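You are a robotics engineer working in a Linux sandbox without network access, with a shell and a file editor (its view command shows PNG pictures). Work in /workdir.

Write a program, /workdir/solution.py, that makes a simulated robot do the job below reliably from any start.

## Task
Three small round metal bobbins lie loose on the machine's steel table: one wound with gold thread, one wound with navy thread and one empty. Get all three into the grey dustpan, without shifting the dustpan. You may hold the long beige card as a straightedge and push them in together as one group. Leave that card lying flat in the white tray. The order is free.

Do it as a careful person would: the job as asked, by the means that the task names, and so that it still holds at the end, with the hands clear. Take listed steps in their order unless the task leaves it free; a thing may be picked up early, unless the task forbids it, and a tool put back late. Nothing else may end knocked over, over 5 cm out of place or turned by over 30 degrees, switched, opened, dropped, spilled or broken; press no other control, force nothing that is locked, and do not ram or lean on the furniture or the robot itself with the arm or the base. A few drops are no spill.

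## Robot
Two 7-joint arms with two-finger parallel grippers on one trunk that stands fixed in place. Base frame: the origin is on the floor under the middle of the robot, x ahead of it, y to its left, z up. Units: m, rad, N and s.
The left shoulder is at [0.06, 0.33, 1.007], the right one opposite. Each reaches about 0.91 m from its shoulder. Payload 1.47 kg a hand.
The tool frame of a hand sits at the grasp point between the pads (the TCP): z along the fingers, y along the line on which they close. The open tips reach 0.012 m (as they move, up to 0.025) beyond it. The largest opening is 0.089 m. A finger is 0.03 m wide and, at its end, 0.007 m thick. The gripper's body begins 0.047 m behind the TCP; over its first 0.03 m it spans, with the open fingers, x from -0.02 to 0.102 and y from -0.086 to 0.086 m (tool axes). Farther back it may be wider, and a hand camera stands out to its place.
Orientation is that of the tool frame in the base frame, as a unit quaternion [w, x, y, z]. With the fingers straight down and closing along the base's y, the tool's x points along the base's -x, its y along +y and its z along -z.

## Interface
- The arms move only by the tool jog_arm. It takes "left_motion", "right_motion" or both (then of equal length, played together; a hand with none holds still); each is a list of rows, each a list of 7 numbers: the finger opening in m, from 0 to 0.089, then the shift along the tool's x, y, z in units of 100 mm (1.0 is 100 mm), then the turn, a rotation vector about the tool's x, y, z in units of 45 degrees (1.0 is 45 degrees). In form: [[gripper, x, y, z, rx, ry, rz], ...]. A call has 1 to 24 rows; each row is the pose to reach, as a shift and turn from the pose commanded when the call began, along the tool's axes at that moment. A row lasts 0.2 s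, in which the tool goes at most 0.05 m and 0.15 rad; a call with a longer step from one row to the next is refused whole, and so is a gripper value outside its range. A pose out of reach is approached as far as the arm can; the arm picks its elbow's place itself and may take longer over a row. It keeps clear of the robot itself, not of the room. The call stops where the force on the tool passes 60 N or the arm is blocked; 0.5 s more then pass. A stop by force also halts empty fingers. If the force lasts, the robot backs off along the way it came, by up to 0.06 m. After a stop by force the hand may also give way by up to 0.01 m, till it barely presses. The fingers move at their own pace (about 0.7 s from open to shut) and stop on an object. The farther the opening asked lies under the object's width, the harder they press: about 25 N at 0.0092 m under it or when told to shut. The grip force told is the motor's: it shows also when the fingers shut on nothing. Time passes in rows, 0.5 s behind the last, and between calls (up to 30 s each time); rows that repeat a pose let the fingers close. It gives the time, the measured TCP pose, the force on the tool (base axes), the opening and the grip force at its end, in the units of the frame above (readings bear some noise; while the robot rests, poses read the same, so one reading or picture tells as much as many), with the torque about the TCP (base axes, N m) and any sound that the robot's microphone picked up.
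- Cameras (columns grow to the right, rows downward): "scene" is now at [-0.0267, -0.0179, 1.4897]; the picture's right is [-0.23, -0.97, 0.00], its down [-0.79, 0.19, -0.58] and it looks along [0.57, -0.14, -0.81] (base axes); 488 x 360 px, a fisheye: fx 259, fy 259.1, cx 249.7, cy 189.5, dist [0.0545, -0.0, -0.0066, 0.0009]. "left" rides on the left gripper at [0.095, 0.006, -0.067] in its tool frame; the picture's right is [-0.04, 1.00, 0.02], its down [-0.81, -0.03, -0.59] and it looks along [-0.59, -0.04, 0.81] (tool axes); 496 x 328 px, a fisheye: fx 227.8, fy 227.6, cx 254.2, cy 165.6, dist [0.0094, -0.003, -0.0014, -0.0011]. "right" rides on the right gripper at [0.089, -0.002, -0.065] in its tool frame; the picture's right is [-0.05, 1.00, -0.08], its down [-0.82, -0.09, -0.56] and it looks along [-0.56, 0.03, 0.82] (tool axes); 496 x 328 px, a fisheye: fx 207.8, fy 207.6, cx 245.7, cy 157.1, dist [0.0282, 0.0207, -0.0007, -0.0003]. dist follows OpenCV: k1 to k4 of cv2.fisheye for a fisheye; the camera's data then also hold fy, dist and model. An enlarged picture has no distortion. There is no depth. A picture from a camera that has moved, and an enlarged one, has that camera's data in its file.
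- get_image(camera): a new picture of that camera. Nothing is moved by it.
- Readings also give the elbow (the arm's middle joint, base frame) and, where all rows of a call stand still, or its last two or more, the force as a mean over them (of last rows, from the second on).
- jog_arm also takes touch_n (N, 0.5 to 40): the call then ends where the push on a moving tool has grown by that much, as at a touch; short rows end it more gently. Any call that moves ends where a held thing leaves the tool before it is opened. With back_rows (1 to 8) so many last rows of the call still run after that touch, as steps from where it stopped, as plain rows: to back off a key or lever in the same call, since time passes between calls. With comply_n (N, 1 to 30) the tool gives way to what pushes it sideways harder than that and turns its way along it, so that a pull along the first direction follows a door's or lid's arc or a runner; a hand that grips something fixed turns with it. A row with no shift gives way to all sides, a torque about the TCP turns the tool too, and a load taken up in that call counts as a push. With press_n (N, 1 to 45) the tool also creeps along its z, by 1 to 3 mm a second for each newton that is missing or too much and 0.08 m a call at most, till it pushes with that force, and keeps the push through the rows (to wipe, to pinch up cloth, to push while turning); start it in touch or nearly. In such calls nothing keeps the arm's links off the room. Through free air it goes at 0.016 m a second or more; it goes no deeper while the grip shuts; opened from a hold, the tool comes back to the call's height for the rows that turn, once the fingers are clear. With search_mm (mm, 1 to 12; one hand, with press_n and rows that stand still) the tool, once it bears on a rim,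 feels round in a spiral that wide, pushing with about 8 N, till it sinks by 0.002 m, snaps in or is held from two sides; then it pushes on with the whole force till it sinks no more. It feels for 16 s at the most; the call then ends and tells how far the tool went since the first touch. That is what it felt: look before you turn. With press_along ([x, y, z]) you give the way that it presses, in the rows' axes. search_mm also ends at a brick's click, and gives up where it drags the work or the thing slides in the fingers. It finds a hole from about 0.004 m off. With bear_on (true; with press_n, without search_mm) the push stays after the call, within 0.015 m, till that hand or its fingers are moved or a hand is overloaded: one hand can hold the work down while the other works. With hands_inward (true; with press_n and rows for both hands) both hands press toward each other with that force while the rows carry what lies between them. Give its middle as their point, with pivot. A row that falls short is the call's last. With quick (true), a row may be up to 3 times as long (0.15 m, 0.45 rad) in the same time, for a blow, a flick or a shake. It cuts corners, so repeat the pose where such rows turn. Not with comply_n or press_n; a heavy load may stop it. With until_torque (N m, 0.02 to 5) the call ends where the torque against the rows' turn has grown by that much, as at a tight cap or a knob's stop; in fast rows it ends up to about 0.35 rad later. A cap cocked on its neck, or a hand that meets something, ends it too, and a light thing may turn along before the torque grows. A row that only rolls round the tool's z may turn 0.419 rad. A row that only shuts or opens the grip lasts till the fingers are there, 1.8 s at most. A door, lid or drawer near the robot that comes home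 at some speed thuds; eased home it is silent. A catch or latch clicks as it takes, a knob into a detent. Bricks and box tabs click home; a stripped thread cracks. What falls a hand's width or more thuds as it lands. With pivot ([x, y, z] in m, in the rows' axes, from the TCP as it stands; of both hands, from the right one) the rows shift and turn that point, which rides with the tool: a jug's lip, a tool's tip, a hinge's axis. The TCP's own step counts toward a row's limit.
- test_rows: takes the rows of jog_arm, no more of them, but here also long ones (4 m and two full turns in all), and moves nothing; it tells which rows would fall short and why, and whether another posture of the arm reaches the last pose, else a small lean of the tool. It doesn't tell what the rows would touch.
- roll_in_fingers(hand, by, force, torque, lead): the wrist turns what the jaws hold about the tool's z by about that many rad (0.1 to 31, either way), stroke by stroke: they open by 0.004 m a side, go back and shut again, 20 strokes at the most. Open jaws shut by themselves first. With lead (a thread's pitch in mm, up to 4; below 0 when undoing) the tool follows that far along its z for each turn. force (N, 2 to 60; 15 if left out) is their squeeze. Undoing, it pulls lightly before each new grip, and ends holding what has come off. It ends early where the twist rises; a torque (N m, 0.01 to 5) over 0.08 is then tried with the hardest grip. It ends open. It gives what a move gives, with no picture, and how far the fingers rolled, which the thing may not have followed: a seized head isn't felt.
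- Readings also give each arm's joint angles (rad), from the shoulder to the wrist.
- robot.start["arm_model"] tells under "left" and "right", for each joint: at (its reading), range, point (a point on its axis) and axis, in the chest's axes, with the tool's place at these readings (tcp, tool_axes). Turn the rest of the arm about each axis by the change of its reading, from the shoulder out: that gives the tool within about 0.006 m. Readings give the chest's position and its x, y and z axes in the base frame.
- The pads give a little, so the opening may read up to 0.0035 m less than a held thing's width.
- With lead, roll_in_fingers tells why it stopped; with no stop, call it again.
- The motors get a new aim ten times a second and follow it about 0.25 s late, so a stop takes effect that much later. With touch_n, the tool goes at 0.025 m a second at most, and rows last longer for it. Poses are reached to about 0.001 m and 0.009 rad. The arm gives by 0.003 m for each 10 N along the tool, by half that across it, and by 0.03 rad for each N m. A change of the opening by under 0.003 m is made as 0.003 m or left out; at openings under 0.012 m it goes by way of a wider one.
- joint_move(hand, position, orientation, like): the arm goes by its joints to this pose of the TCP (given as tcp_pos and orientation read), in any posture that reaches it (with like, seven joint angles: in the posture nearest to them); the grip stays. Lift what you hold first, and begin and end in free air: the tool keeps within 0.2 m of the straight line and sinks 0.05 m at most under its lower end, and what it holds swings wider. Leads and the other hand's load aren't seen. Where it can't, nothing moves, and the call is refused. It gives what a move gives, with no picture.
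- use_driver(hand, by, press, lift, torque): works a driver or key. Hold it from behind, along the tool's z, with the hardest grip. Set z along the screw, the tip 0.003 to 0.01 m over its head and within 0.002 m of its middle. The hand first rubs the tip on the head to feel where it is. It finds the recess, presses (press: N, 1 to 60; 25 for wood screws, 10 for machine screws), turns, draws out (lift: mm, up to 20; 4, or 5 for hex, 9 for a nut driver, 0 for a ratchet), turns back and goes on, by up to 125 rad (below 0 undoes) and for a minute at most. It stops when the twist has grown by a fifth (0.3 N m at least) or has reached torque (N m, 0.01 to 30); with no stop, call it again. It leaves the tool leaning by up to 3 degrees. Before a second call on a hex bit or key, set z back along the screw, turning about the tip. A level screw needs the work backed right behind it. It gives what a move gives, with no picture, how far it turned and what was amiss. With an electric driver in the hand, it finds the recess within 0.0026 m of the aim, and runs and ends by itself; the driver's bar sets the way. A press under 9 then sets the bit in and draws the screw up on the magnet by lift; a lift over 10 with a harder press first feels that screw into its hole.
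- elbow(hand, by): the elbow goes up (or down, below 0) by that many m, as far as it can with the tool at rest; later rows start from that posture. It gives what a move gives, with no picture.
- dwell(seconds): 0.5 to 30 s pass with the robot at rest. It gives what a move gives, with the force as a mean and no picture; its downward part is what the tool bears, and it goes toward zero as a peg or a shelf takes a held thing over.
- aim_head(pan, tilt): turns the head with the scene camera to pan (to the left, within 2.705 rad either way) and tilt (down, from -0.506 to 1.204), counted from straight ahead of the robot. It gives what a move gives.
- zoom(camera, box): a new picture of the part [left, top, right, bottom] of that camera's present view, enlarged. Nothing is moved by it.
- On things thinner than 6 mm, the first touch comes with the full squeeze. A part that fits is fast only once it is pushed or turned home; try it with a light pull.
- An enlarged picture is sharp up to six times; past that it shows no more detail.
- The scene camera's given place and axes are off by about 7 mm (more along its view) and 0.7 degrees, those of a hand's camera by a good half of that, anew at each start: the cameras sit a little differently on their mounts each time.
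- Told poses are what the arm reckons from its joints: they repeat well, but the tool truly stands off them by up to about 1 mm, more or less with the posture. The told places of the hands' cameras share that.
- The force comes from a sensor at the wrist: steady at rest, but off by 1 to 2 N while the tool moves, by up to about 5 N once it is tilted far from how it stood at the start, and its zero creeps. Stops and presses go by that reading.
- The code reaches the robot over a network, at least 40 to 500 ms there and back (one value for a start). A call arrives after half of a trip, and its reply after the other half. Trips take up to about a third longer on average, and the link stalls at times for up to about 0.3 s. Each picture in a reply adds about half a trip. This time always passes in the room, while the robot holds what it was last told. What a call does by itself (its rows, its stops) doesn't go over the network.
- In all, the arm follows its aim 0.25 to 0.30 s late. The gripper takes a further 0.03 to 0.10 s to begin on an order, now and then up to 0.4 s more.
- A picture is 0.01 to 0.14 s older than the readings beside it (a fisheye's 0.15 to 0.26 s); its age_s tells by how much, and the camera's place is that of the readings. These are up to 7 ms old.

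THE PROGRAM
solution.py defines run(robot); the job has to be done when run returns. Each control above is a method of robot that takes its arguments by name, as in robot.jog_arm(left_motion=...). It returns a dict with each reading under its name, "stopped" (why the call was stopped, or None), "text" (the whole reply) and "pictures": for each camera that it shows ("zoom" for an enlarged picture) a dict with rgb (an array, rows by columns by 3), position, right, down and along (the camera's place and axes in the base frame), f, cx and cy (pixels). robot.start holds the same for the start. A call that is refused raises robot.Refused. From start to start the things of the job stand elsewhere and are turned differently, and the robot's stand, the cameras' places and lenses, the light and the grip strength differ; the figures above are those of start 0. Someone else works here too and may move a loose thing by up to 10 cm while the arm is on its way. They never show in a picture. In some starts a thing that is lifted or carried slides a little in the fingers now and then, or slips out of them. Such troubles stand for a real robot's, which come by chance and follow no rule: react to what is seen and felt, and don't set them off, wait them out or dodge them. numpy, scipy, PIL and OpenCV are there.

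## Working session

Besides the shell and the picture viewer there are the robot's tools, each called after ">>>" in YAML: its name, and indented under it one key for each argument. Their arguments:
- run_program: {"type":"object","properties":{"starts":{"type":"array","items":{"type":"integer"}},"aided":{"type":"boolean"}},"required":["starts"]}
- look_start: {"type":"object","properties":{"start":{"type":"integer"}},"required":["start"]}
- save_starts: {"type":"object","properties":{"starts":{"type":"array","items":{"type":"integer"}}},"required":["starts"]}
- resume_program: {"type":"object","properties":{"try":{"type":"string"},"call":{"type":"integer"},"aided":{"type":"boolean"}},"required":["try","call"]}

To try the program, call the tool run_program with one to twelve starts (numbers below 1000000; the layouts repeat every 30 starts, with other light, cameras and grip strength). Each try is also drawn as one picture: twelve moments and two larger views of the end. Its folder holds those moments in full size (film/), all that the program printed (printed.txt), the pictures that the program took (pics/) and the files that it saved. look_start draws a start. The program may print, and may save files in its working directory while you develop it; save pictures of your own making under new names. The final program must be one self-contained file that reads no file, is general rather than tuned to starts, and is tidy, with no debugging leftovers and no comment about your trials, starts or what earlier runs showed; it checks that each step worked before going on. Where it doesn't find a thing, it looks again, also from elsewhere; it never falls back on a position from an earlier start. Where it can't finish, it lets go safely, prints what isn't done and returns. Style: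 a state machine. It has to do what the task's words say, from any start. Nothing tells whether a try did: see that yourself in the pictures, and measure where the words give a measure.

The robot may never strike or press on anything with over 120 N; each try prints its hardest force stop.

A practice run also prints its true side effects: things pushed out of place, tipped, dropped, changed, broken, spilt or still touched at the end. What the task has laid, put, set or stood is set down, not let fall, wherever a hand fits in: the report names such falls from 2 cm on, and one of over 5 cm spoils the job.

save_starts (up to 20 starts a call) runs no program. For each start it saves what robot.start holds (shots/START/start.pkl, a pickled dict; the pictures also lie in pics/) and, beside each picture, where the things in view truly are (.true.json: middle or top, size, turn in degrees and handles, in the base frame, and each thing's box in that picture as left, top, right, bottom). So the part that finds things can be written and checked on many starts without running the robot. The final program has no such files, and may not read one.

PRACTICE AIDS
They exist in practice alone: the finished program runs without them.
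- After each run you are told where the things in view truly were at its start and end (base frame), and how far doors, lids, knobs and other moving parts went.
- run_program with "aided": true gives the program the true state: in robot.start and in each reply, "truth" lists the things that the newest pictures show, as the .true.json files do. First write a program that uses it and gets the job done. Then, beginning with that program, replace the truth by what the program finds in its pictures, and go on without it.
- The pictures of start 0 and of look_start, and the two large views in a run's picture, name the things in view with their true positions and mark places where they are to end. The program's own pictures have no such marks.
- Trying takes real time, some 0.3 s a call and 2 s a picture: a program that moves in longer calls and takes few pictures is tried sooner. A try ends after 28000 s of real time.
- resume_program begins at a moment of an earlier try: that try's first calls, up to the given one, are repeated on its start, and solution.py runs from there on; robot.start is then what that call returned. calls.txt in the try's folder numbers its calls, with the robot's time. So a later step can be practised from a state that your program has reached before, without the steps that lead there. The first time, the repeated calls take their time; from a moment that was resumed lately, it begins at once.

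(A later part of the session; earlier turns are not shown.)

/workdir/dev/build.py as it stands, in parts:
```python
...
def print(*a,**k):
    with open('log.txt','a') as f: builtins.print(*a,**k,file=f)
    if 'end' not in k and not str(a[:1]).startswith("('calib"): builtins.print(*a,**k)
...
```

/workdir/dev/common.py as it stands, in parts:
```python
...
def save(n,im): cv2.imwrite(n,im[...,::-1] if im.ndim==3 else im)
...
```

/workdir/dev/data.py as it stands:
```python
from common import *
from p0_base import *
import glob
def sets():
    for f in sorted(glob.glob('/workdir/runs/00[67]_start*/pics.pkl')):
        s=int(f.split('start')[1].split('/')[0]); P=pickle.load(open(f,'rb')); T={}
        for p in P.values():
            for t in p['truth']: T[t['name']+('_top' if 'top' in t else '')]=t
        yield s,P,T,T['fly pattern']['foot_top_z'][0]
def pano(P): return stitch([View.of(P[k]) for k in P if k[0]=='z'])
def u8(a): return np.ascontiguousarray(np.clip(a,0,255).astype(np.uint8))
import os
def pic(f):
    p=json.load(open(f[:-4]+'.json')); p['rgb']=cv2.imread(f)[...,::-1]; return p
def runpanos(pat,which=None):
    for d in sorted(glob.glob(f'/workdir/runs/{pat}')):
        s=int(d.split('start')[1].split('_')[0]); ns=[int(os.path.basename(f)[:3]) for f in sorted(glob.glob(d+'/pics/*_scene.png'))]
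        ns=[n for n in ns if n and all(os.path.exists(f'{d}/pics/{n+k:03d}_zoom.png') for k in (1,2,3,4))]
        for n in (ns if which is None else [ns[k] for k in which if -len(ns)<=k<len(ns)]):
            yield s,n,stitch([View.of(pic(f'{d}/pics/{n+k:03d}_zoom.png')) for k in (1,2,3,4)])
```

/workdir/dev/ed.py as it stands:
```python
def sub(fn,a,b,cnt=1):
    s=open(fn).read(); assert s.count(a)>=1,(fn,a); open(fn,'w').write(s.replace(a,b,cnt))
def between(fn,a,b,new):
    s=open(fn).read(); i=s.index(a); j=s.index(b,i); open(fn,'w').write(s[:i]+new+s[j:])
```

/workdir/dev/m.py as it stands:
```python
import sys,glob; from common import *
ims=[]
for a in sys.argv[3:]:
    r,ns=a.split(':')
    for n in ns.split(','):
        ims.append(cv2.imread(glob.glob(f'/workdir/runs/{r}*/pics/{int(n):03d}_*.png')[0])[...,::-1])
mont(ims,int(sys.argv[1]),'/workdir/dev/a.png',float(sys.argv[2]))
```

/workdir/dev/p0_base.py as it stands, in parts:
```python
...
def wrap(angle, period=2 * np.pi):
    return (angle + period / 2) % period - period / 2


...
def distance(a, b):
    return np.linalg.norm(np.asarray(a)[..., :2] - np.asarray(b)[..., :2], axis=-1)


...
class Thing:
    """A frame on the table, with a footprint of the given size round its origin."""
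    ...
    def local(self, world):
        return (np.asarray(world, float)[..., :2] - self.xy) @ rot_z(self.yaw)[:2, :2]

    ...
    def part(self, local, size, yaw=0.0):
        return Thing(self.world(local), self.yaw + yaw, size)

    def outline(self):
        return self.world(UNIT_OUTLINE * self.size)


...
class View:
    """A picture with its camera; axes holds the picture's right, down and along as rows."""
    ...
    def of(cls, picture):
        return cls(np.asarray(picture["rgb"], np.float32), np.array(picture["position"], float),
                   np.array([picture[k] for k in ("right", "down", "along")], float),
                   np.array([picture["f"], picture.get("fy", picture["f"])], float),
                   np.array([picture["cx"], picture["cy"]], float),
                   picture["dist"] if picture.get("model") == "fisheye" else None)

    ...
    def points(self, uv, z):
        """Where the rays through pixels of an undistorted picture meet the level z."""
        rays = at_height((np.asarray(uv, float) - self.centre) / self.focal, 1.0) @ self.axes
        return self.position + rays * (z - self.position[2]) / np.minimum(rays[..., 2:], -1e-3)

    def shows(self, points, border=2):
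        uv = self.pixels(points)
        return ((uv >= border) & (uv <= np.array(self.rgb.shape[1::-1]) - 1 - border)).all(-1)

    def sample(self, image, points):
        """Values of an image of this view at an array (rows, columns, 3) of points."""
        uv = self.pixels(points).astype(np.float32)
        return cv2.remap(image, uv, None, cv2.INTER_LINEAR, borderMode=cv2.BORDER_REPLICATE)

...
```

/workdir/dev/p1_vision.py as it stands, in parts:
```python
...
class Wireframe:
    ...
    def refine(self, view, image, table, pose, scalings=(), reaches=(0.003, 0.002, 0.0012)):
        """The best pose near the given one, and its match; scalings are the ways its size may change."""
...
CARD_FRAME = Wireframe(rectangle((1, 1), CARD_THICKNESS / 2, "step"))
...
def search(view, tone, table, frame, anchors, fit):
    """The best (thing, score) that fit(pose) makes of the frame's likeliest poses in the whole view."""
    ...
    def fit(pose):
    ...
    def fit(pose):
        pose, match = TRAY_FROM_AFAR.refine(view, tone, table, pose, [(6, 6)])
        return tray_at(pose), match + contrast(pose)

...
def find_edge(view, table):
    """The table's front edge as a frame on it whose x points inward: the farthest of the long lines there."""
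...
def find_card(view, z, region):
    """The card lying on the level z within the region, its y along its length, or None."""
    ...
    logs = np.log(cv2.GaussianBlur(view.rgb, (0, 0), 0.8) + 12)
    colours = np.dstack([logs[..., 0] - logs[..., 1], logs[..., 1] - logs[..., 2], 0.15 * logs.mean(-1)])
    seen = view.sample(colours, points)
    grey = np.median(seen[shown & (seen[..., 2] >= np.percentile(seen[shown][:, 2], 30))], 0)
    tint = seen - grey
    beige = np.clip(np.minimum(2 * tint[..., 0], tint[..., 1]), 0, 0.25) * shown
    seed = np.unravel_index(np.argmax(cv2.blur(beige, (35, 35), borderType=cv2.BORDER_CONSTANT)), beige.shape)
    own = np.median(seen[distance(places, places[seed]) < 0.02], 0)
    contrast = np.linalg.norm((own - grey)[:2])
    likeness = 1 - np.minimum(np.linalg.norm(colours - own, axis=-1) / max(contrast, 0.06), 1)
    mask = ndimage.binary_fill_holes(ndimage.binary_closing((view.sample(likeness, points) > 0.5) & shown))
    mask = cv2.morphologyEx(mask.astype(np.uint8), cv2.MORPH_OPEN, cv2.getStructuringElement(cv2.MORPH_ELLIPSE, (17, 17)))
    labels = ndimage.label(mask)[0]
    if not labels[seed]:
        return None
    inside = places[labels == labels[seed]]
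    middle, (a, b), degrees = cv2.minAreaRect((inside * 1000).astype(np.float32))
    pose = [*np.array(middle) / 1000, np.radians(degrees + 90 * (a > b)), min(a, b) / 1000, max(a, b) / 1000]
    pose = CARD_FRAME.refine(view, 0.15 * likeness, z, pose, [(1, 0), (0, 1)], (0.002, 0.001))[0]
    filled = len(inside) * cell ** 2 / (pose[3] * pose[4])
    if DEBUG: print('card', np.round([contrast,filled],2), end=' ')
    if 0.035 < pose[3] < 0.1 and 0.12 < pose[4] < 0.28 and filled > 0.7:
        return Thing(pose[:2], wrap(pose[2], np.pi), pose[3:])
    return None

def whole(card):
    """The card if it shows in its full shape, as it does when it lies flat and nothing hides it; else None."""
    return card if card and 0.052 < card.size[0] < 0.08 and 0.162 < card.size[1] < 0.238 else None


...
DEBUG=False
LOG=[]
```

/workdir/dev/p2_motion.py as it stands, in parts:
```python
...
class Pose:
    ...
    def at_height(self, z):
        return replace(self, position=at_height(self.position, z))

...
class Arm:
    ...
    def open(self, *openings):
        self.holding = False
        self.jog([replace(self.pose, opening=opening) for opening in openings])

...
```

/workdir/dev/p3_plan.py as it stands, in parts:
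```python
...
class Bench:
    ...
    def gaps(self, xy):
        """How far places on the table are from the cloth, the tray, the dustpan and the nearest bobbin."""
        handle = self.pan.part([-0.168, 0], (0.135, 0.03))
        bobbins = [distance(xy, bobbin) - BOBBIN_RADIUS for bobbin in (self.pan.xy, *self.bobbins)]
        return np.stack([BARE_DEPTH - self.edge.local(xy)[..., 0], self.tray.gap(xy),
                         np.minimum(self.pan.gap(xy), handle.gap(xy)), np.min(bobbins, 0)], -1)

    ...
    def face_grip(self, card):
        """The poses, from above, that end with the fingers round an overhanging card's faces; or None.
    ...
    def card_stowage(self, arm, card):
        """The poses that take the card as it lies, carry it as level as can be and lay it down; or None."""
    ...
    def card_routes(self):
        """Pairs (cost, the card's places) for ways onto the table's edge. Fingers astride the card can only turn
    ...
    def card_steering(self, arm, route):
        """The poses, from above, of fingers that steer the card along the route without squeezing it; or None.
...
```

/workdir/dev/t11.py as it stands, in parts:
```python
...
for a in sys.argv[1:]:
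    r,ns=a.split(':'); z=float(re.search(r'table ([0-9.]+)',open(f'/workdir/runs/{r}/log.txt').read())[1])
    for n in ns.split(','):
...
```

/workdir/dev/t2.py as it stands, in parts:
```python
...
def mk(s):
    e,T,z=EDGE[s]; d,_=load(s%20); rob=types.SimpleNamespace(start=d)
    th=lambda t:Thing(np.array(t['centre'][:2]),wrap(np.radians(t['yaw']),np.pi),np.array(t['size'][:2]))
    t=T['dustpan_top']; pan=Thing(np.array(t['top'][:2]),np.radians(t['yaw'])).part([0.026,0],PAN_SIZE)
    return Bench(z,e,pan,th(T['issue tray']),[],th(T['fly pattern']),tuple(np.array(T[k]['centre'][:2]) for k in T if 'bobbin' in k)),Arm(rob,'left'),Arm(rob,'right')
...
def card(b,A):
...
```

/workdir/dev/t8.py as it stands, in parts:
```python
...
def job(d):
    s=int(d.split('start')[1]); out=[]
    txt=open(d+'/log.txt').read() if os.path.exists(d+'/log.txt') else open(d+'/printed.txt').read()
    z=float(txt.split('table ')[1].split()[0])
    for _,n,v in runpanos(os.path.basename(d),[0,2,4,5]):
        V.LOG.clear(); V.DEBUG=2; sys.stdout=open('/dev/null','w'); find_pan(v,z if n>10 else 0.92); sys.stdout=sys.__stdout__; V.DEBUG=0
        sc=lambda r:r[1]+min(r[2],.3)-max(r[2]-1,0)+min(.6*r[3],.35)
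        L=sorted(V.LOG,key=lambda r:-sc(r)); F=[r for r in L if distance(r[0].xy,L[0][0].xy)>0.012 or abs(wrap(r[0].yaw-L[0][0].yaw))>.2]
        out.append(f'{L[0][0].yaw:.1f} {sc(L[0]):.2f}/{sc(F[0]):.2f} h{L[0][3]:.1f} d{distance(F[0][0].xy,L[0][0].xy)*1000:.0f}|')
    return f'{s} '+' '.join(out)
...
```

View /workdir/dev/a.png

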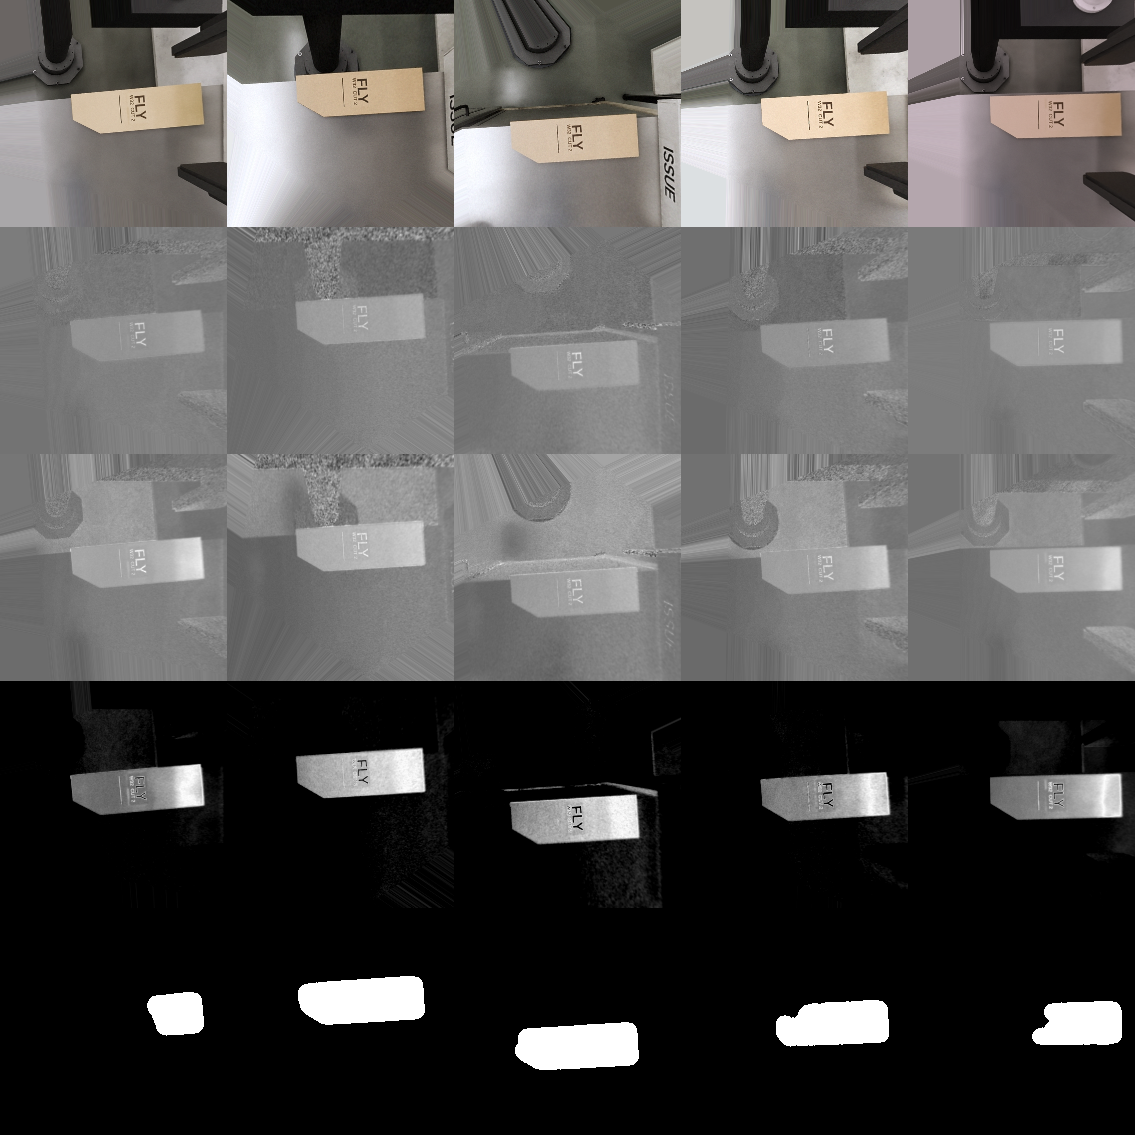

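```bash
cd /workdir/dev; export OMP_NUM_THREADS=1; cp p1_vision.py old/p1_vision_b.py; cat > /tmp/e1.py <<'EOF'
import sys; sys.path.insert(0,'/workdir/dev')
from ed import *
f='p1_vision.py'
between(f,"    own = np.median(seen[distance(places, places[seed]) < 0.02], 0)","    middle, (a, b), degrees",'''    mask, disc = distance(places, places[seed]) < 0.02, cv2.getStructuringElement(cv2.MORPH_ELLIPSE, (17, 17))
    for least in (0.3, 0.45):       # the card's colour is taken from the seed first, then from all of it
        own = np.median(seen[mask], 0)
        hue = (own - grey) * [1, 1, 0]
        contrast = max(np.linalg.norm(hue), 0.06)
        deeper = np.clip((colours - own) @ hue / contrast ** 2, 0, 0.5)[..., None] * hue
        likeness = 1 - np.minimum(np.linalg.norm(colours - own - deeper, axis=-1) / contrast, 1).astype(np.float32)
        mask = ndimage.binary_fill_holes(ndimage.binary_closing((view.sample(likeness, points) > least) & shown))
        labels = ndimage.label(cv2.morphologyEx(mask.astype(np.uint8), cv2.MORPH_OPEN, disc))[0]
        if not labels[seed]:
            return None
        mask = labels == labels[seed]
    inside = places[mask]
''')
EOF
python3 /tmp/e1.py; cat > t12.py <<'EOF'
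# regression of find_card: old against new on hand pictures and panoramas
from t2 import *
import re,importlib.util
sp=importlib.util.spec_from_file_location('o','old/p1_vision_b.py'); O=importlib.util.module_from_spec(sp); sp.loader.exec_module(O)
def job(d):
    try: z=float(re.search(r'table ([0-9.]+)',open(d+('/log.txt' if os.path.exists(d+'/log.txt') else '/printed.txt')).read())[1])
    except Exception: return ''
    res=[]; r=os.path.basename(d)
    f=lambda c: None if c is None else np.r_[c.size*1000].round(1)
    for fn in sorted(glob.glob(d+'/pics/*_zoom.png')):
        v=View.of(pic(fn))
        if v.position[2]>1.4 or v.position[2]<z+0.185: continue
        reg=Thing(v.points(np.array(v.rgb.shape[1::-1])/2,z)[:2],0,(0.34,0.34))
        a,b=O.find_card(v,z,reg),find_card(v,z,reg)
        c=b or a
        if c is None or not v.shows(at_height(replace(c,size=c.size+0.01).outline(),z)).all(): continue
        res.append((os.path.basename(fn)[:3],f(a),f(b)))
    pr=[]
    for s,n,v in runpanos(r,[0,4,5,6,-1]):
        e=find_edge(v,z); reg=e.part([0.13,-0.05],(0.4,1.3)); pr.append(('P%d'%n,f(O.find_card(v,z,reg)),f(find_card(v,z,reg))))
    o=r
    for R,tol in ((res,4),(pr,6)):
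        g=[b for _,_,b in R if b is not None]
        if not g: continue
        m=np.median(g,0); bad=lambda x: x is None or np.abs(x-m).max()>tol
        o+=f' | n{len(R)} {m} old {np.median([a for _,a,_ in R if a is not None],0)} oldbad {sum(bad(a) for _,a,_ in R)} '+' '.join(f'{n}:{a}->{b}' for n,a,b in R if bad(b))[:260]
    return o
from multiprocessing import Pool
for o in Pool(2).imap(job,sorted(sum((glob.glob('/workdir/runs/'+p) for p in sys.argv[1:]),[]))): print(o,flush=True)
EOF
time python3 t12.py '019*' '018*' '009*'
```

```text
009_start60 | n5 [ 62. 187.] old [ 61.9 186.9] oldbad 0  | n4 [ 62.65 187.8 ] old [ 62.55 187.65] oldbad 0 
009_start61 | n6 [ 67.6  204.35] old [ 68.  204.7] oldbad 2  | n3 [ 67.5 197.6] old [ 67.5 197.4] oldbad 0 
009_start62 | n6 [ 65.3  189.55] old [ 65.25 189.35] oldbad 1 096:[ 41.7 169.8]->[ 41.6 235.4] | n4 [ 67.7 190. ] old [ 67.4 190. ] oldbad 0 
009_start63 | n4 [ 60.85 200.65] old [ 61.05 200.6 ] oldbad 0  | n3 [ 63.8 208.4] old [ 63.4 208.4] oldbad 0 
009_start65 | n27 [ 62.5 203.4] old [ 62.9 203.3] oldbad 10 097:None->[ 41.2 222.1] 135:None->[ 41.3 225.8] 160:None->[ 41.5 224.2] 173:None->[ 36. 225.] 208:None->[ 40.9 224.4] 255:None->[ 41.5 223.8] 267:None->[ 35.3 224.2] 278:None->[ 35.1 224.6] 324:None->[ 41.5 226.6] 336:None->[ 35.  224.2]
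009_start68 | n5 [ 69.7 198.5] old [ 69.9 198.6] oldbad 0  | n4 [ 71.1 197.3] old [ 70.5 197.8] oldbad 0 
009_start70 | n6 [ 69.65 199.25] old [ 69.85 199.45] oldbad 0  | n4 [ 72.8 210.8] old [ 72.75 210.5 ] oldbad 4 P5:[ 70.7 202.6]->[ 70.6 202.7] P90:[ 70.7 202.5]->[ 70.7 202.7] P149:[ 74.8 218.4]->[ 74.9 218.9] P149:[ 74.8 218.4]->[ 74.9 218.9]
009_start74 | n6 [ 60.5 195.5] old [ 60.8 195.2] oldbad 1 113:None->[ 40.  228.9] | n3 [ 64.3 213.9] old [ 63.9 198.8] oldbad 3 P5:[ 61.7 199.1]->[ 61.7 202.3]
009_start76 | n5 [ 64.8 195.1] old [ 64.8 195.2] oldbad 0  | n4 [ 72.  208.7] old [ 71.8  208.55] oldbad 0 
009_start83 | n5 [ 63.5 196. ] old [ 63.8 196.3] oldbad 3 116:None->[ 41.2 222.4] 136:None->[ 40.  194.1] 161:[ 63.8 201.9]->[ 64.5 204.1] | n4 [ 67.55 207.75] old [ 67.25 202.  ] oldbad 2 
009_start87 | n5 [ 65.2 195.3] old [ 65.3 195.4] oldbad 1 146:[ 65.2 199.4]->[ 65.2 205.2] | n4 [ 68.4  194.65] old [ 68.15 192.3 ] oldbad 0 
009_start88 | n39 [ 61.6 206.1] old [ 62.9 206.2] oldbad 18 111:None->[ 38.6 234.4] 143:None->[ 39.4 234.3] 155:None->[ 39.1 232.4] 167:None->[ 39.9 233. ] 180:None->[ 38.8 232.7] 192:None->[ 39.5 225.2] 205:None->[ 38.5 233.8] 217:None->[ 39.8 205.6] 231:None->[ 38.8 233.8] 243:None->[ 39.3 231.5] 255:None->[ 38.6 234 | n5 [ 61.7 202.2] old [ 61.9 202.2] oldbad 0 
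018_start45 | n8 [ 61.1 189.5] old [ 61.35 189.75] oldbad 0  | n5 [ 64.  193.1] old [ 63.7 193.1] oldbad 1 P183:[ 63.7 201.8]->[ 64. 202.]
018_start52 | n8 [ 65.35 187.5 ] old [ 65.75 187.65] oldbad 3 114:None->[ 40.3 226.9] 145:None->[ 40.2 225.4] 170:[ 65.5 191.8]->[ 65.9 191.8] | n5 [ 66.9 185.5] old [ 64.6 186. ] oldbad 0 
018_start55 | n14 [ 63.6 183.7] old [ 65.85 180.25] oldbad 10 106:[ 63.7 177.9]->[ 63.6 178.1] 108:None->[ 38.6 219.9] 137:None->[ 39.1 218.7] 141:[ 46. 187.]->[ 46.3 213.9] 143:[ 75.5 138. ]->None 145:[ 44.5 241. ]->[ 44.6 240.1] 161:[ 65.9 179.6]->[ 65.8 179.5] 163:None->[ 38.6 218.2] 182:[ 65.8 179.6]->[ 65.5 179.5] 1 | n5 [ 69.1 188.9] old [ 69.1 188.6] oldbad 0 
018_start63 | n7 [ 61.4 201.2] old [ 61.6 201.1] oldbad 0 189:[ 61.6 205.2]->[ 61.8 205.5] | n5 [ 63.7 208.6] old [ 63.5 208.5] oldbad 0 
018_start65 | n8 [ 62.5  203.05] old [ 62.65 203.15] oldbad 3 183:[ 65.7 223.5]->[ 66.5 223.7] 185:[ 67.8 220.9]->[ 67.9 221.4] 200:[ 62.2 184. ]->[ 62.3 184. ] | n5 [ 64.7 177.4] old [ 64.9 199.9] oldbad 4 P5:[ 61.8 203.7]->None P96:[ 61.7 203.6]->None P133:[ 65.5 199.6]->None P154:[ 65.  199.9]->None
018_start88 | n11 [ 62.2 207.5] old [ 62.65 207.15] oldbad 3 109:None->[ 37.7 233.2] 143:None->[ 38.7 229.6] 164:None->[ 38.9 234.2] | n5 [ 61.8 201.7] old [ 62.  201.9] oldbad 0 
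019_start100 | n6 [ 70.55 201.55] old [ 70.4  201.65] oldbad 0  | n5 [ 67.9 193.5] old [ 67.9 193.9] oldbad 0 
019_start66 | n18 [ 69.75 193.1 ] old [ 69.95 192.6 ] oldbad 4 191:[ 82.6 131.2]->[ 82.2 140.6] 193:[ 67.5 209.8]->[ 68.7 209.7] 208:[ 82.  130.4]->[ 81.9 130.3] 210:[ 83.3 203. ]->[ 76.3 202.8] | n5 [ 68.8 195.4] old [ 68.9 194.9] oldbad 0 
019_start67 | n8 [ 67.8  204.75] old [ 68.05 204.7 ] oldbad 2 220:[ 67.1 200. ]->[ 67.4 219.4] | n5 [ 76.3 198.1] old [ 65.5 198.3] oldbad 5 P214:[ 68.9 194.2]->[ 69.  195.2]
019_start69 | n6 [ 63.65 202.25] old [ 63.9  202.35] oldbad 1 180:[ 63.5 190.8]->[ 63.3 185.1] | n5 [ 64.1 197.3] old [ 64.6 197.3] oldbad 2 P174:[ 64.9 186.7]->[ 64.1 186.3] P174:[ 64.9 186.7]->[ 64.1 186.3]
019_start71 | n14 [ 63.5  194.25] old [ 64.3 194.3] oldbad 4 140:None->[ 35.1 220.6] 245:None->[ 38.7 220.1] | n5 [ 64.6 191.8] old [ 62.4 192.2] oldbad 0 
019_start72 | n8 [ 64.05 211.9 ] old [ 64.3 212. ] oldbad 0  | n5 [ 65.6 215.6] old [ 65.7 214.6] oldbad 1 P182:[ 68.7 209.4]->[ 69.3 225.8]
019_start73 | n9 [ 64.8 190.2] old [ 65.3 186. ] oldbad 6 102:None->[ 39.7 217.1] 132:None->[ 39.8 213.8] 153:None->[ 39.9 219.9] 173:[ 65.  176.7]->[ 65.4 176. ] | n5 [ 67.8 192.2] old [ 66.3 192.5] oldbad 2 P167:[ 69.  174.3]->[ 69.2 178.1] P167:[ 69.  174.3]->[ 69.2 178.1]
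019_start90 | n7 [ 65.5 196.8] old [ 65.5 196.5] oldbad 0  | n5 [ 65.6 192.7] old [ 65.9 192.6] oldbad 0 
019_start91 | n10 [ 65.15 196.4 ] old [ 65.55 196.55] oldbad 3 224:[ 64.6 200.5]->[ 64.8 201.1] | n5 [ 71.6 199.1] old [ 71.7 199. ] oldbad 0 
019_start92 | n9 [ 66.5 191.7] old [ 67.05 191.3 ] oldbad 1 185:None->[ 41.  233.6] | n5 [ 66.1 191.7] old [ 66.  191.7] oldbad 0 
019_start94 | n6 [ 65.6  182.95] old [ 65.75 182.95] oldbad 2  | n5 [ 68.6 192.4] old [ 68.6 192.6] oldbad 0 P189:[ 71.7 196.4]->[ 71.9 206.5]
019_start98 | n22 [ 75.1 214. ] old [ 75.25 214.1 ] oldbad 14 094:[ 71.8 203.5]->[ 71.6 203.4] 096:[ 72.7 203.5]->[ 72.7 203.5] 099:[ 70.  202.9]->[ 70.4 202.5] 113:[ 72.5 206.1]->[ 72.3 206.2] 130:[ 72.5 204.4]->[ 72.2 204.3] 152:[ 82.4 213.2]->[ 82.3 213.6] 168:[ 75.2 225.7]->[ 75.1 225.9] 185:[ 75.  225.6]->[ 74.9 225 | n5 [ 57.6 231.2] old [ 57.7 231.4] oldbad 2 P5:[ 67.8 196.2]->[ 68.3 196.1] P124:[ 68.1 196.3]->[ 68.3 196.4]
real	1m29.273s
user	2m44.481s
sys	0m6.698s
```

```bash
cd /workdir/dev; export OMP_NUM_THREADS=1; cat > /tmp/e1.py <<'EOF'
import sys; sys.path.insert(0,'/workdir/dev')
from ed import *
f='p1_vision.py'
between(f,"    mask, disc = distance(places, places[seed])","def whole(",'''    own = np.median(seen[distance(places, places[seed]) < 0.02], 0)
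    contrast = max(np.linalg.norm((own - grey)[:2]), 0.06)
    likeness = 1 - np.minimum(np.linalg.norm(colours - own, axis=-1) / contrast, 1)
    image, disc = view.sample(likeness, points) * shown, cv2.getStructuringElement(cv2.MORPH_ELLIPSE, (17, 17))
    fits = [(0.0, None)]
    for least in (0.6, 0.5, 0.4, 0.3, 0.2):       # the card's tint varies along it with the light
        mask = ndimage.binary_fill_holes(ndimage.binary_closing(image > least))
        labels = ndimage.label(cv2.morphologyEx(mask.astype(np.uint8), cv2.MORPH_OPEN, disc))[0]
        if not labels[seed]:
            continue
        inside = places[labels == labels[seed]]
        middle, (a, b), degrees = cv2.minAreaRect((inside * 1000).astype(np.float32))
        pose = [*np.array(middle) / 1000, np.radians(degrees + 90 * (a > b)), min(a, b) / 1000, max(a, b) / 1000]
        pose, match = CARD_FRAME.refine(view, 0.15 * likeness, z, pose, [(1, 0), (0, 1)], (0.002, 0.001))
        filled = len(inside) * cell ** 2 / (pose[3] * pose[4])
        if DEBUG == 2: LOG.append(np.r_[least,contrast,match,filled,pose[3:]])
        if 0.043 < pose[3] < 0.1 and 0.12 < pose[4] < 0.28 and 0.7 < filled < 1.1:
            fits.append((match + min(filled, 0.9), Thing(pose[:2], wrap(pose[2], np.pi), pose[3:])))
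    return max(fits, key=lambda fit: fit[0])[1]


''')
EOF
python3 /tmp/e1.py; time python3 t12.py '019*' '018*' '009*'
```

```text
009_start60 | n5 [ 61.8 186.9] old [ 61.9 186.9] oldbad 0  | n4 [ 62.55 187.6 ] old [ 62.55 187.65] oldbad 0 
009_start61 | n6 [ 68.  204.6] old [ 68.  204.7] oldbad 2  | n3 [ 67.5 197.4] old [ 67.5 197.4] oldbad 0 
009_start62 | n6 [ 65.3 189.5] old [ 65.25 189.35] oldbad 1 096:[ 41.7 169.8]->[ 47.4 235.8] | n4 [ 67.3  189.95] old [ 67.4 190. ] oldbad 0 
009_start63 | n4 [ 61.  200.6] old [ 61.05 200.6 ] oldbad 0  | n3 [ 63.4 208.5] old [ 63.4 208.4] oldbad 0 
009_start65 | n17 [ 62.9 203.3] old [ 62.9 203.3] oldbad 0  | n5 [ 61.6 203.5] old [ 61.8 203.3] oldbad 0 
009_start68 | n5 [ 69.9 198.6] old [ 69.9 198.6] oldbad 0  | n4 [ 70.5 197.7] old [ 70.5 197.8] oldbad 0 
009_start70 | n6 [ 69.8  199.45] old [ 69.85 199.45] oldbad 0  | n4 [ 72.85 202.8 ] old [ 72.75 210.5 ] oldbad 2 
009_start74 | n5 [ 60.8 195.2] old [ 60.8 195.2] oldbad 0  | n3 [ 63.6 199.1] old [ 63.9 198.8] oldbad 0 
009_start76 | n5 [ 64.8 195.1] old [ 64.8 195.2] oldbad 0  | n4 [ 71.7  208.45] old [ 71.8  208.55] oldbad 0 
009_start83 | n3 [ 63.8 196.3] old [ 63.8 196.3] oldbad 1  | n4 [ 67.25 202.  ] old [ 67.25 202.  ] oldbad 0 
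009_start87 | n5 [ 65.4 195.1] old [ 65.3 195.4] oldbad 1  | n4 [ 68.05 192.4 ] old [ 68.15 192.3 ] oldbad 0 
009_start88 | n21 [ 62.9 206.1] old [ 62.9 206.2] oldbad 0  | n5 [ 62.  202.2] old [ 61.9 202.2] oldbad 0 
018_start45 | n8 [ 61.3  189.75] old [ 61.35 189.75] oldbad 0  | n5 [ 63.3 193.1] old [ 63.7 193.1] oldbad 1 P183:[ 63.7 201.8]->[ 63.3 201.6]
018_start52 | n6 [ 65.75 187.65] old [ 65.75 187.65] oldbad 1 170:[ 65.5 191.8]->[ 65.5 191.9] | n5 [ 64.6 186. ] old [ 64.6 186. ] oldbad 0 
018_start55 | n10 [ 65.8 180.3] old [ 65.85 180.25] oldbad 3 141:[ 46. 187.]->[ 46. 187.] 143:[ 75.5 138. ]->[ 75.5 138. ] 145:[ 44.5 241. ]->[ 44.3 245.7] | n5 [ 69.3 188.6] old [ 69.1 188.6] oldbad 0 
018_start63 | n7 [ 61.6 201.1] old [ 61.6 201.1] oldbad 1 108:[ 60.9 201.1]->[ 61.  126.1] 189:[ 61.6 205.2]->[ 61.6 205.2] | n5 [ 63.5 208.5] old [ 63.5 208.5] oldbad 0 
018_start65 | n8 [ 62.6 203.1] old [ 62.65 203.15] oldbad 3 183:[ 65.7 223.5]->[ 65.7 223.5] 185:[ 67.8 220.9]->[ 67.8 220.9] 200:[ 62.2 184. ]->[ 62.  184.2] | n5 [ 61.6 200. ] old [ 64.9 199.9] oldbad 1 P194:[ 64.9 176.6]->[ 64.9 176.6]
018_start88 | n8 [ 62.7  207.15] old [ 62.65 207.15] oldbad 0  | n5 [ 62.  202.2] old [ 62.  201.9] oldbad 0 P183:[ 62.7 198.6]->[ 62.8 211.1]
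019_start100 | n6 [ 70.45 201.6 ] old [ 70.4  201.65] oldbad 0  | n5 [ 67.9 193.8] old [ 67.9 193.9] oldbad 0 
019_start66 | n18 [ 70.1  192.55] old [ 69.95 192.6 ] oldbad 4 191:[ 82.6 131.2]->[ 73.6 131.1] 193:[ 67.5 209.8]->[ 67.9 209.8] 208:[ 82.  130.4]->[ 81.5 125.3] 210:[ 83.3 203. ]->[ 76.6 202.9] | n5 [ 68.9 195. ] old [ 68.9 194.9] oldbad 0 
019_start67 | n8 [ 68.05 204.7 ] old [ 68.05 204.7 ] oldbad 2 113:[ 66.7 130.1]->[ 66.7 130.1] 220:[ 67.1 200. ]->[ 67.1 200. ] | n5 [ 65.4 198.3] old [ 65.5 198.3] oldbad 0 
019_start69 | n6 [ 63.95 202.3 ] old [ 63.9  202.35] oldbad 1 105:[ 62.8 201.6]->[ 63.  125.8] 180:[ 63.5 190.8]->[ 63.5 190.8] | n5 [ 64.6 197.3] old [ 64.6 197.3] oldbad 2 P174:[ 64.9 186.7]->[ 64.6 183.5] P174:[ 64.9 186.7]->[ 64.6 183.5]
019_start71 | n22 [ 64.2 194.9] old [ 64.3 194.3] oldbad 12 099:[ 62.5 129.4]->[ 62.5 129.4] | n5 [ 62.5 192.2] old [ 62.4 192.2] oldbad 0 
019_start72 | n8 [ 64.3 211.3] old [ 64.3 212. ] oldbad 0 188:[ 62.9 214.6]->[ 62.7 175. ] | n5 [ 65.7 215.4] old [ 65.7 214.6] oldbad 0 P182:[ 68.7 209.4]->[ 68.7 225.4]
019_start73 | n6 [ 65.3  189.85] old [ 65.3 186. ] oldbad 3 100:[ 65.  133.3]->[ 65.  133.3] 173:[ 65.  176.7]->[ 64.9 173.7] | n5 [ 66.3 192.4] old [ 66.3 192.5] oldbad 2 P167:[ 69.  174.3]->[ 68.8 174.4] P167:[ 69.  174.3]->[ 68.8 174.4]
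019_start90 | n7 [ 65.6 196.5] old [ 65.5 196.5] oldbad 0 110:[ 64.1 195.9]->[ 64.1 123.3] | n5 [ 65.9 192.8] old [ 65.9 192.6] oldbad 0 
019_start91 | n10 [ 65.55 196.55] old [ 65.55 196.55] oldbad 2  | n5 [ 65.6 199.2] old [ 71.7 199. ] oldbad 3 
019_start92 | n9 [ 67.  191.4] old [ 67.05 191.3 ] oldbad 1 164:None->[ 43.1 236.5] | n5 [ 66.1 191.7] old [ 66.  191.7] oldbad 0 
019_start94 | n6 [ 65.75 183.  ] old [ 65.75 182.95] oldbad 2 195:[ 65.2 187.3]->[ 65.2 187.3] | n5 [ 68.3 192.5] old [ 68.6 192.6] oldbad 0 
019_start98 | n22 [ 75.15 214.1 ] old [ 75.25 214.1 ] oldbad 14 094:[ 71.8 203.5]->[ 71.8 203.5] 096:[ 72.7 203.5]->[ 72.8 203.6] 099:[ 70.  202.9]->[ 70.  202.9] 113:[ 72.5 206.1]->[ 72.6 206.3] 130:[ 72.5 204.4]->[ 72.5 204.4] 168:[ 75.2 225.7]->[ 75.  225.7] 185:[ 75.  225.6]->[ 75.  225.6] 202:[ 74.7 224.8]->[ 74.7 224 | n5 [ 57.7 231.4] old [ 57.7 231.4] oldbad 2 P5:[ 67.8 196.2]->[ 68.  196.2] P124:[ 68.1 196.3]->[ 68.1 196.4]
real	2m0.873s
user	3m47.668s
sys	0m6.669s
```

```bash
cd /workdir/dev; export OMP_NUM_THREADS=1; cat > t11.py <<'EOF'
from t2 import *
import inspect,re
src=inspect.getsource(find_card).replace("    fits = [","    ims.append(np.vstack([u8(view.sample(view.rgb,points)),*[u8(np.dstack([a]*3)) for a in (100+tint[...,0]*800,100+tint[...,1]*400,image*255)]])); print(seed,own,grey)\n    fits = [")
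ims=[]; DEBUG=2; exec(src)
for a in sys.argv[1:]:
    r,ns=a.split(':'); z=float(re.search(r'table ([0-9.]+)',open(f'/workdir/runs/{r}/log.txt').read())[1])
    for n in ns.split(','):
        v=View.of(pic(f'/workdir/runs/{r}/pics/{int(n):03d}_zoom.png')); LOG=[]
        print(find_card(v,z,Thing(v.points(np.array(v.rgb.shape[1::-1])/2,z)[:2],0,(0.34,0.34)))); print(np.array(LOG))
save('a.png',np.hstack(ims))
EOF
python3 t11.py 019_start72:188 019_start69:180 019_start73:173 018_start65:200 019_start71:99 019_start92:164
```

```text
(np.int64(112), np.int64(149)) [0.085 0.273 0.756] [-0.01   0.052  0.774]
Thing(xy=array([0.64 , 0.295]), yaw=np.float64(0.14182897585749155), size=array([0.063, 0.175]))
[[0.6   0.24  0.288 0.931 0.063 0.175]
 [0.5   0.24  0.283 0.926 0.063 0.215]
 [0.4   0.24  0.283 0.948 0.063 0.214]
 [0.3   0.24  0.267 0.954 0.063 0.241]
 [0.2   0.24  0.172 0.717 0.092 0.241]]
(np.int64(94), np.int64(149)) [0.11  0.207 0.786] [0.023 0.023 0.801]
Thing(xy=array([0.524, 0.328]), yaw=np.float64(0.37065624083778825), size=array([0.063, 0.191]))
[[0.6   0.204 0.294 0.93  0.063 0.191]
 [0.5   0.204 0.294 0.945 0.063 0.191]
 [0.4   0.204 0.294 0.96  0.064 0.19 ]
 [0.3   0.204 0.294 0.98  0.063 0.19 ]
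 [0.2   0.204 0.052 0.443 0.182 0.222]]
(np.int64(100), np.int64(152)) [0.136 0.212 0.784] [0.021 0.026 0.793]
Thing(xy=array([0.538, 0.328]), yaw=np.float64(0.29001838927601975), size=array([0.065, 0.174]))
[[0.6   0.219 0.31  0.972 0.065 0.174]
 [0.5   0.219 0.305 0.968 0.065 0.177]
 [0.4   0.219 0.257 0.999 0.065 0.205]
 [0.3   0.219 0.082 0.405 0.206 0.217]
 [0.2   0.219 0.09  0.423 0.216 0.215]]
(np.int64(117), np.int64(43)) [0.089 0.256 0.763] [-0.032  0.082  0.793]
Thing(xy=array([0.546, 0.409]), yaw=np.float64(0.21868518676725968), size=array([0.062, 0.184]))
[[0.6   0.212 0.333 0.94  0.062 0.184]
 [0.5   0.212 0.333 0.961 0.062 0.184]
 [0.4   0.212 0.333 0.978 0.062 0.184]
 [0.3   0.212 0.138 0.554 0.126 0.221]
 [0.2   0.212 0.06  0.385 0.223 0.216]]
(np.int64(113), np.int64(129)) [0.092 0.139 0.785] [0.022 0.01  0.785]
Thing(xy=array([0.441, 0.124]), yaw=np.float64(0.0791579557447526), size=array([0.063, 0.129]))
[[0.6   0.147 0.366 0.96  0.062 0.109]
 [0.5   0.147 0.341 0.941 0.063 0.129]
 [0.4   0.147 0.337 0.925 0.062 0.194]
 [0.3   0.147 0.337 0.95  0.062 0.194]
 [0.2   0.147 0.337 0.965 0.062 0.194]]
(np.int64(36), np.int64(17)) [0.082 0.064 0.766] [ 0.063 -0.008  0.801]
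Thing(xy=array([0.502, 0.188]), yaw=np.float64(-1.5112698294277194), size=array([0.043, 0.236]))
[[0.3   0.074 0.257 1.041 0.043 0.236]
 [0.2   0.074 0.031 0.27  0.229 0.305]]
```

View /workdir/dev/a.png

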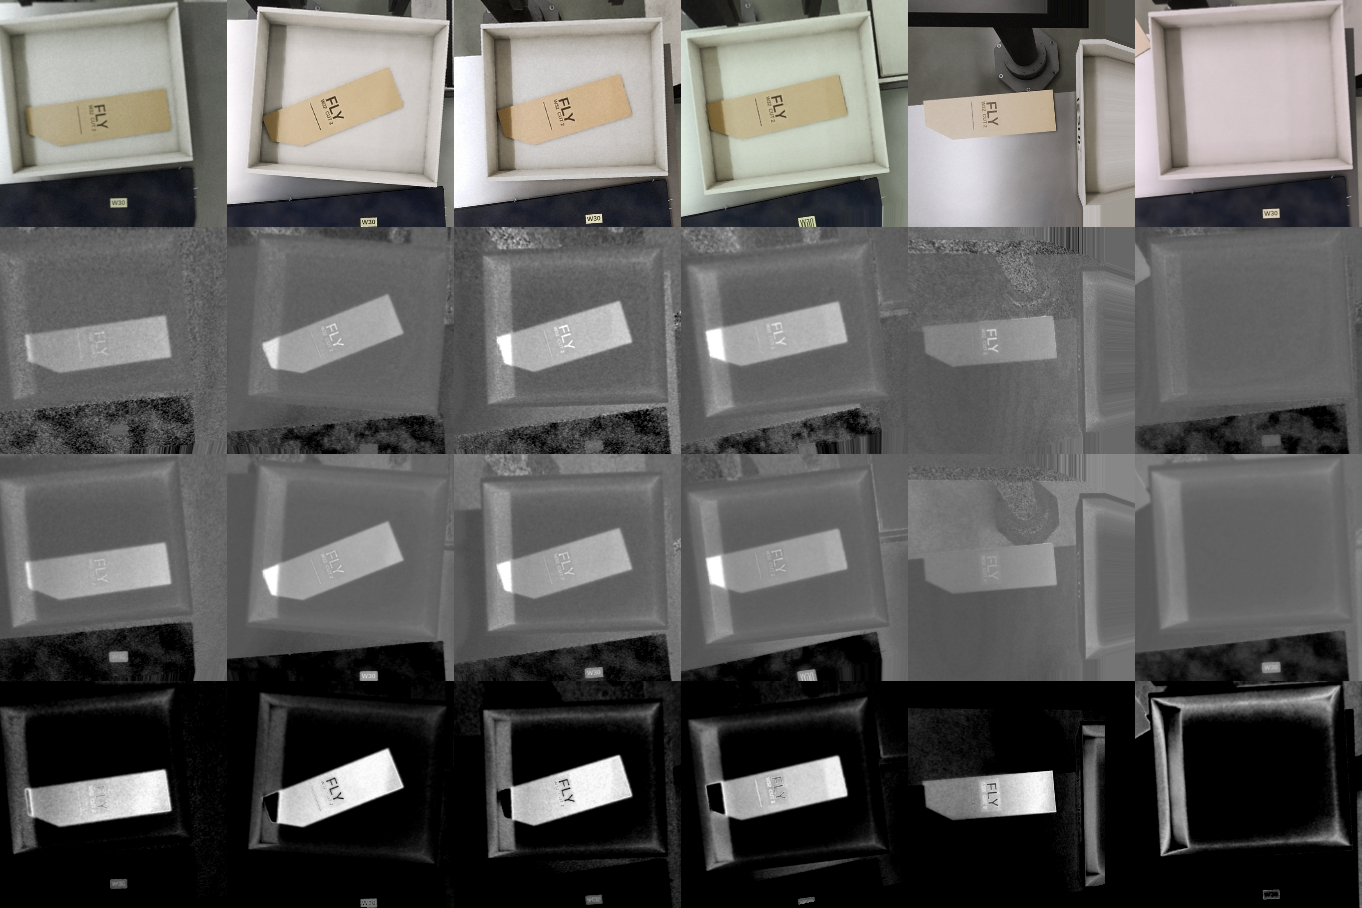

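```bash
cd /workdir/dev; export OMP_NUM_THREADS=1; cat > /tmp/e1.py <<'EOF'
import sys; sys.path.insert(0,'/workdir/dev')
from ed import *
f='p1_vision.py'
between(f,"    contrast = max(np.linalg.norm((own - grey)[:2]), 0.06)","    image, disc",'''    contrast = np.linalg.norm((own - grey)[:2])
    if DEBUG == 3: LOG.append(contrast)
    if contrast < 0.06:
        return None
    shade = np.float32([*(own - grey)[:2], -0.06])                  # a shadow makes it deeper and darker
    shaded = np.clip((colours - own)[..., :2] @ shade[:2] / contrast ** 2, 0, 1.5)[..., None] * shade
    likeness = 1 - np.minimum(np.linalg.norm(colours - own - shaded, axis=-1) / contrast, 1)
    likeness = cv2.morphologyEx(likeness, cv2.MORPH_CLOSE, np.ones((5, 5)))     # wipes out the print
''')
sub(f,"""            fits.append((match + min(filled, 0.9), Thing(pose[:2], wrap(pose[2], np.pi), pose[3:])))
""","""            card = Thing(pose[:2], wrap(pose[2], np.pi), pose[3:])
            fits.append((match + min(filled, 0.9) + 0.05 * bool(whole(card)), card))
""")
sub('t12.py',"        res.append((","        if whole(b): cs.append(LOG[-1])\n        res.append((")
sub('t12.py',"res=[];","res=[]; cs=[]; import p1_vision; p1_vision.DEBUG=0;")
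sub('t12.py',"    o=r\n","    o=r+f' c{min(cs):.2f}/{min(LOG[-3:]):.2f}'\n")
sub('t12.py',"p1_vision.DEBUG=0;","p1_vision.DEBUG=3; p1_vision.print=lambda *a,**k:0")
EOF
python3 /tmp/e1.py; sed -i 's/k:0 r=/k:0; r=/' t12.py; time python3 t12.py '019*' '018*' '009*' | cut -c1-330
```

```text
009_start60 c0.14/0.17 | n5 [ 61.8 186.8] old [ 61.9 186.9] oldbad 0  | n4 [ 63.95 187.7 ] old [ 62.55 187.65] oldbad 0 
009_start61 c0.14/0.17 | n6 [ 67.95 204.55] old [ 68.  204.7] oldbad 2  | n3 [ 67.  197.4] old [ 67.5 197.4] oldbad 0 
009_start62 c0.11/0.13 | n6 [ 65.6 189.3] old [ 65.25 189.35] oldbad 1 096:[ 41.7 169.8]->None | n4 [ 68.95 189.85] old [ 67.4 190. ] oldbad 0 
009_start63 c0.16/0.16 | n4 [ 61.05 200.4 ] old [ 61.05 200.6 ] oldbad 0  | n3 [ 66.5 208.2] old [ 63.4 208.4] oldbad 0 
009_start65 c0.13/0.16 | n17 [ 62.8 203.3] old [ 62.9 203.3] oldbad 0  | n5 [ 61.7 203. ] old [ 61.8 203.3] oldbad 0 
009_start68 c0.12/0.13 | n5 [ 69.8 198.5] old [ 69.9 198.6] oldbad 0  | n4 [ 72.1  197.05] old [ 70.5 197.8] oldbad 0 
009_start70 c0.10/0.13 | n6 [ 69.8 199.4] old [ 69.85 199.45] oldbad 0  | n4 [ 72.65 204.85] old [ 72.75 210.5 ] oldbad 2 
009_start74 c0.13/0.17 | n5 [ 60.7 195.1] old [ 60.8 195.2] oldbad 0  | n3 [ 63.6 199.5] old [ 63.9 198.8] oldbad 0 
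009_start76 c0.13/0.14 | n5 [ 64.7 195.2] old [ 64.8 195.2] oldbad 0  | n4 [ 73.3 208.7] old [ 71.8  208.55] oldbad 0 
009_start83 c0.11/0.13 | n3 [ 63.8 196.3] old [ 63.8 196.3] oldbad 1  | n4 [ 68.65 207.9 ] old [ 67.25 202.  ] oldbad 2 
009_start87 c0.09/0.13 | n5 [ 65.3 195.4] old [ 65.3 195.4] oldbad 0  | n4 [ 67.45 195.9 ] old [ 68.15 192.3 ] oldbad 0 
009_start88 c0.17/0.16 | n21 [ 63.  206.1] old [ 62.9 206.2] oldbad 0  | n5 [ 62.  204.8] old [ 61.9 202.2] oldbad 0 
018_start45 c0.18/0.18 | n8 [ 61.2  189.65] old [ 61.35 189.75] oldbad 0  | n5 [ 64.6 193.4] old [ 63.7 193.1] oldbad 1 P183:[ 63.7 201.8]->[ 63.2 201.4]
018_start52 c0.14/0.13 | n6 [ 65.7 187.7] old [ 65.75 187.65] oldbad 1  | n5 [ 66.8 185.5] old [ 64.6 186. ] oldbad 0 
018_start55 c0.09/0.10 | n10 [ 65.8 180.2] old [ 65.85 180.25] oldbad 3 141:[ 46. 187.]->None 143:[ 75.5 138. ]->None 145:[ 44.5 241. ]->None | n5 [ 71.  191.3] old [ 69.1 188.6] oldbad 0 
018_start63 c0.16/0.15 | n7 [ 61.5 201.1] old [ 61.6 201.1] oldbad 1  | n5 [ 66.4 208.5] old [ 63.5 208.5] oldbad 0 
018_start65 c0.13/0.16 | n9 [ 62.5 203.8] old [ 62.65 203.15] oldbad 4 141:None->[ 48.5 224.8] 183:[ 65.7 223.5]->[ 65.6 223.5] 185:[ 67.8 220.9]->[ 67.8 221. ] | n5 [ 64.1 200. ] old [ 64.9 199.9] oldbad 1 P194:[ 64.9 176.6]->[ 64.4 190.5]
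018_start88 c0.15/0.16 | n8 [ 62.65 207.1 ] old [ 62.65 207.15] oldbad 0  | n5 [ 62.1 205.2] old [ 62.  201.9] oldbad 1 
019_start100 c0.13/0.16 | n6 [ 70.45 201.55] old [ 70.4  201.65] oldbad 0  | n5 [ 69.2 194. ] old [ 67.9 193.9] oldbad 0 
019_start66 c0.13/0.14 | n18 [ 70.   192.45] old [ 69.95 192.6 ] oldbad 4 191:[ 82.6 131.2]->[ 74.1 131.6] 193:[ 67.5 209.8]->[ 83.2 208.8] 208:[ 82.  130.4]->[ 72.8 136.3] 210:[ 83.3 203. ]->[ 76.9 201.3] | n5 [ 69.1 197.3] old [ 68.9 194.9] oldbad 0 
019_start67 c0.13/0.14 | n8 [ 68.05 204.8 ] old [ 68.05 204.7 ] oldbad 2  | n5 [ 68.7 198.3] old [ 65.5 198.3] oldbad 0 P214:[ 68.9 194.2]->[ 68.8 207.6]
019_start69 c0.14/0.15 | n6 [ 63.9 202.5] old [ 63.9  202.35] oldbad 1  | n5 [ 64.2 197.4] old [ 64.6 197.3] oldbad 2 P174:[ 64.9 186.7]->[ 64.2 184.9] P174:[ 64.9 186.7]->[ 64.2 184.9]
019_start71 c0.15/0.18 | n22 [ 64.1  194.95] old [ 64.3 194.3] oldbad 12  | n5 [ 65.2 192. ] old [ 62.4 192.2] oldbad 0 
019_start72 c0.13/0.13 | n8 [ 64.2 211.9] old [ 64.3 212. ] oldbad 0  | n5 [ 67.2 219.1] old [ 65.7 214.6] oldbad 1 P182:[ 68.7 209.4]->[ 68.4 225.2]
019_start73 c0.15/0.15 | n6 [ 65.3  190.25] old [ 65.3 186. ] oldbad 3  | n5 [ 68.6 192.5] old [ 66.3 192.5] oldbad 2 
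019_start90 c0.15/0.15 | n7 [ 65.6 196.5] old [ 65.5 196.5] oldbad 0  | n5 [ 66.  192.8] old [ 65.9 192.6] oldbad 0 
019_start91 c0.15/0.15 | n10 [ 65.55 196.6 ] old [ 65.55 196.55] oldbad 2  | n5 [ 68.4 199.3] old [ 71.7 199. ] oldbad 0 
019_start92 c0.15/0.15 | n8 [ 67.15 191.3 ] old [ 67.05 191.3 ] oldbad 0  | n5 [ 69.3 191.7] old [ 66.  191.7] oldbad 0 
019_start94 c0.15/0.15 | n6 [ 65.75 182.95] old [ 65.75 182.95] oldbad 2 195:[ 65.2 187.3]->[ 65.1 187.2] | n5 [ 71.3 192.5] old [ 68.6 192.6] oldbad 0 
019_start98 c0.12/0.17 | n22 [ 75.  213.8] old [ 75.25 214.1 ] oldbad 14 094:[ 71.8 203.5]->[ 71.7 203.3] 096:[ 72.7 203.5]->[ 72.9 203.6] 099:[ 70.  202.9]->[ 69.9 202.8] 113:[ 72.5 206.1]->[ 72.6 206.3] 130:[ 72.5 204.4]->[ 72.5 204.3] 152:[ 82.4 213.2]->[ 82.4 213. ] 168:[ 75.2 225.7]->[ 74.9 225.6] 185:[ 75.  225.6]->[ 74.7 
real	1m59.466s
user	3m45.268s
sys	0m6.739s
```

```bash
cd /workdir/dev; export OMP_NUM_THREADS=1; cat > t13.py <<'EOF'
from t2 import *
import collections
b,L,R=mk(36); b.bobbins=(); b.tray.xy=np.array([0.609,0.241]); b.card=Thing(np.array([0.588,0.019]),np.radians(-4),np.array([0.07,0.1925]))
print(b.gaps(b.card.outline()).min(0), b.tray)
rs=sorted(b.card_routes(),key=lambda p:p[0]); print(len(rs))
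for k,r in rs[:12]: print(round(k,3),[(*b.edge.local(q.xy).round(3).tolist(),round(np.degrees(q.yaw))) for q in r[1:]],bool(b.face_grip(r[-1])),bool(b.card_steering(L,r)),bool(b.card_steering(R,r)),bool(b.card_stowage(L,r[-1])))
EOF
python3 t13.py; python3 m.py 3 0.9 019_start66:225,227,210
```

```text
[ 0.069 -0.     0.212  0.35 ] Thing(xy=array([0.609, 0.241]), yaw=np.float64(-0.06981317007977328), size=array([0.215, 0.254]))
0
```

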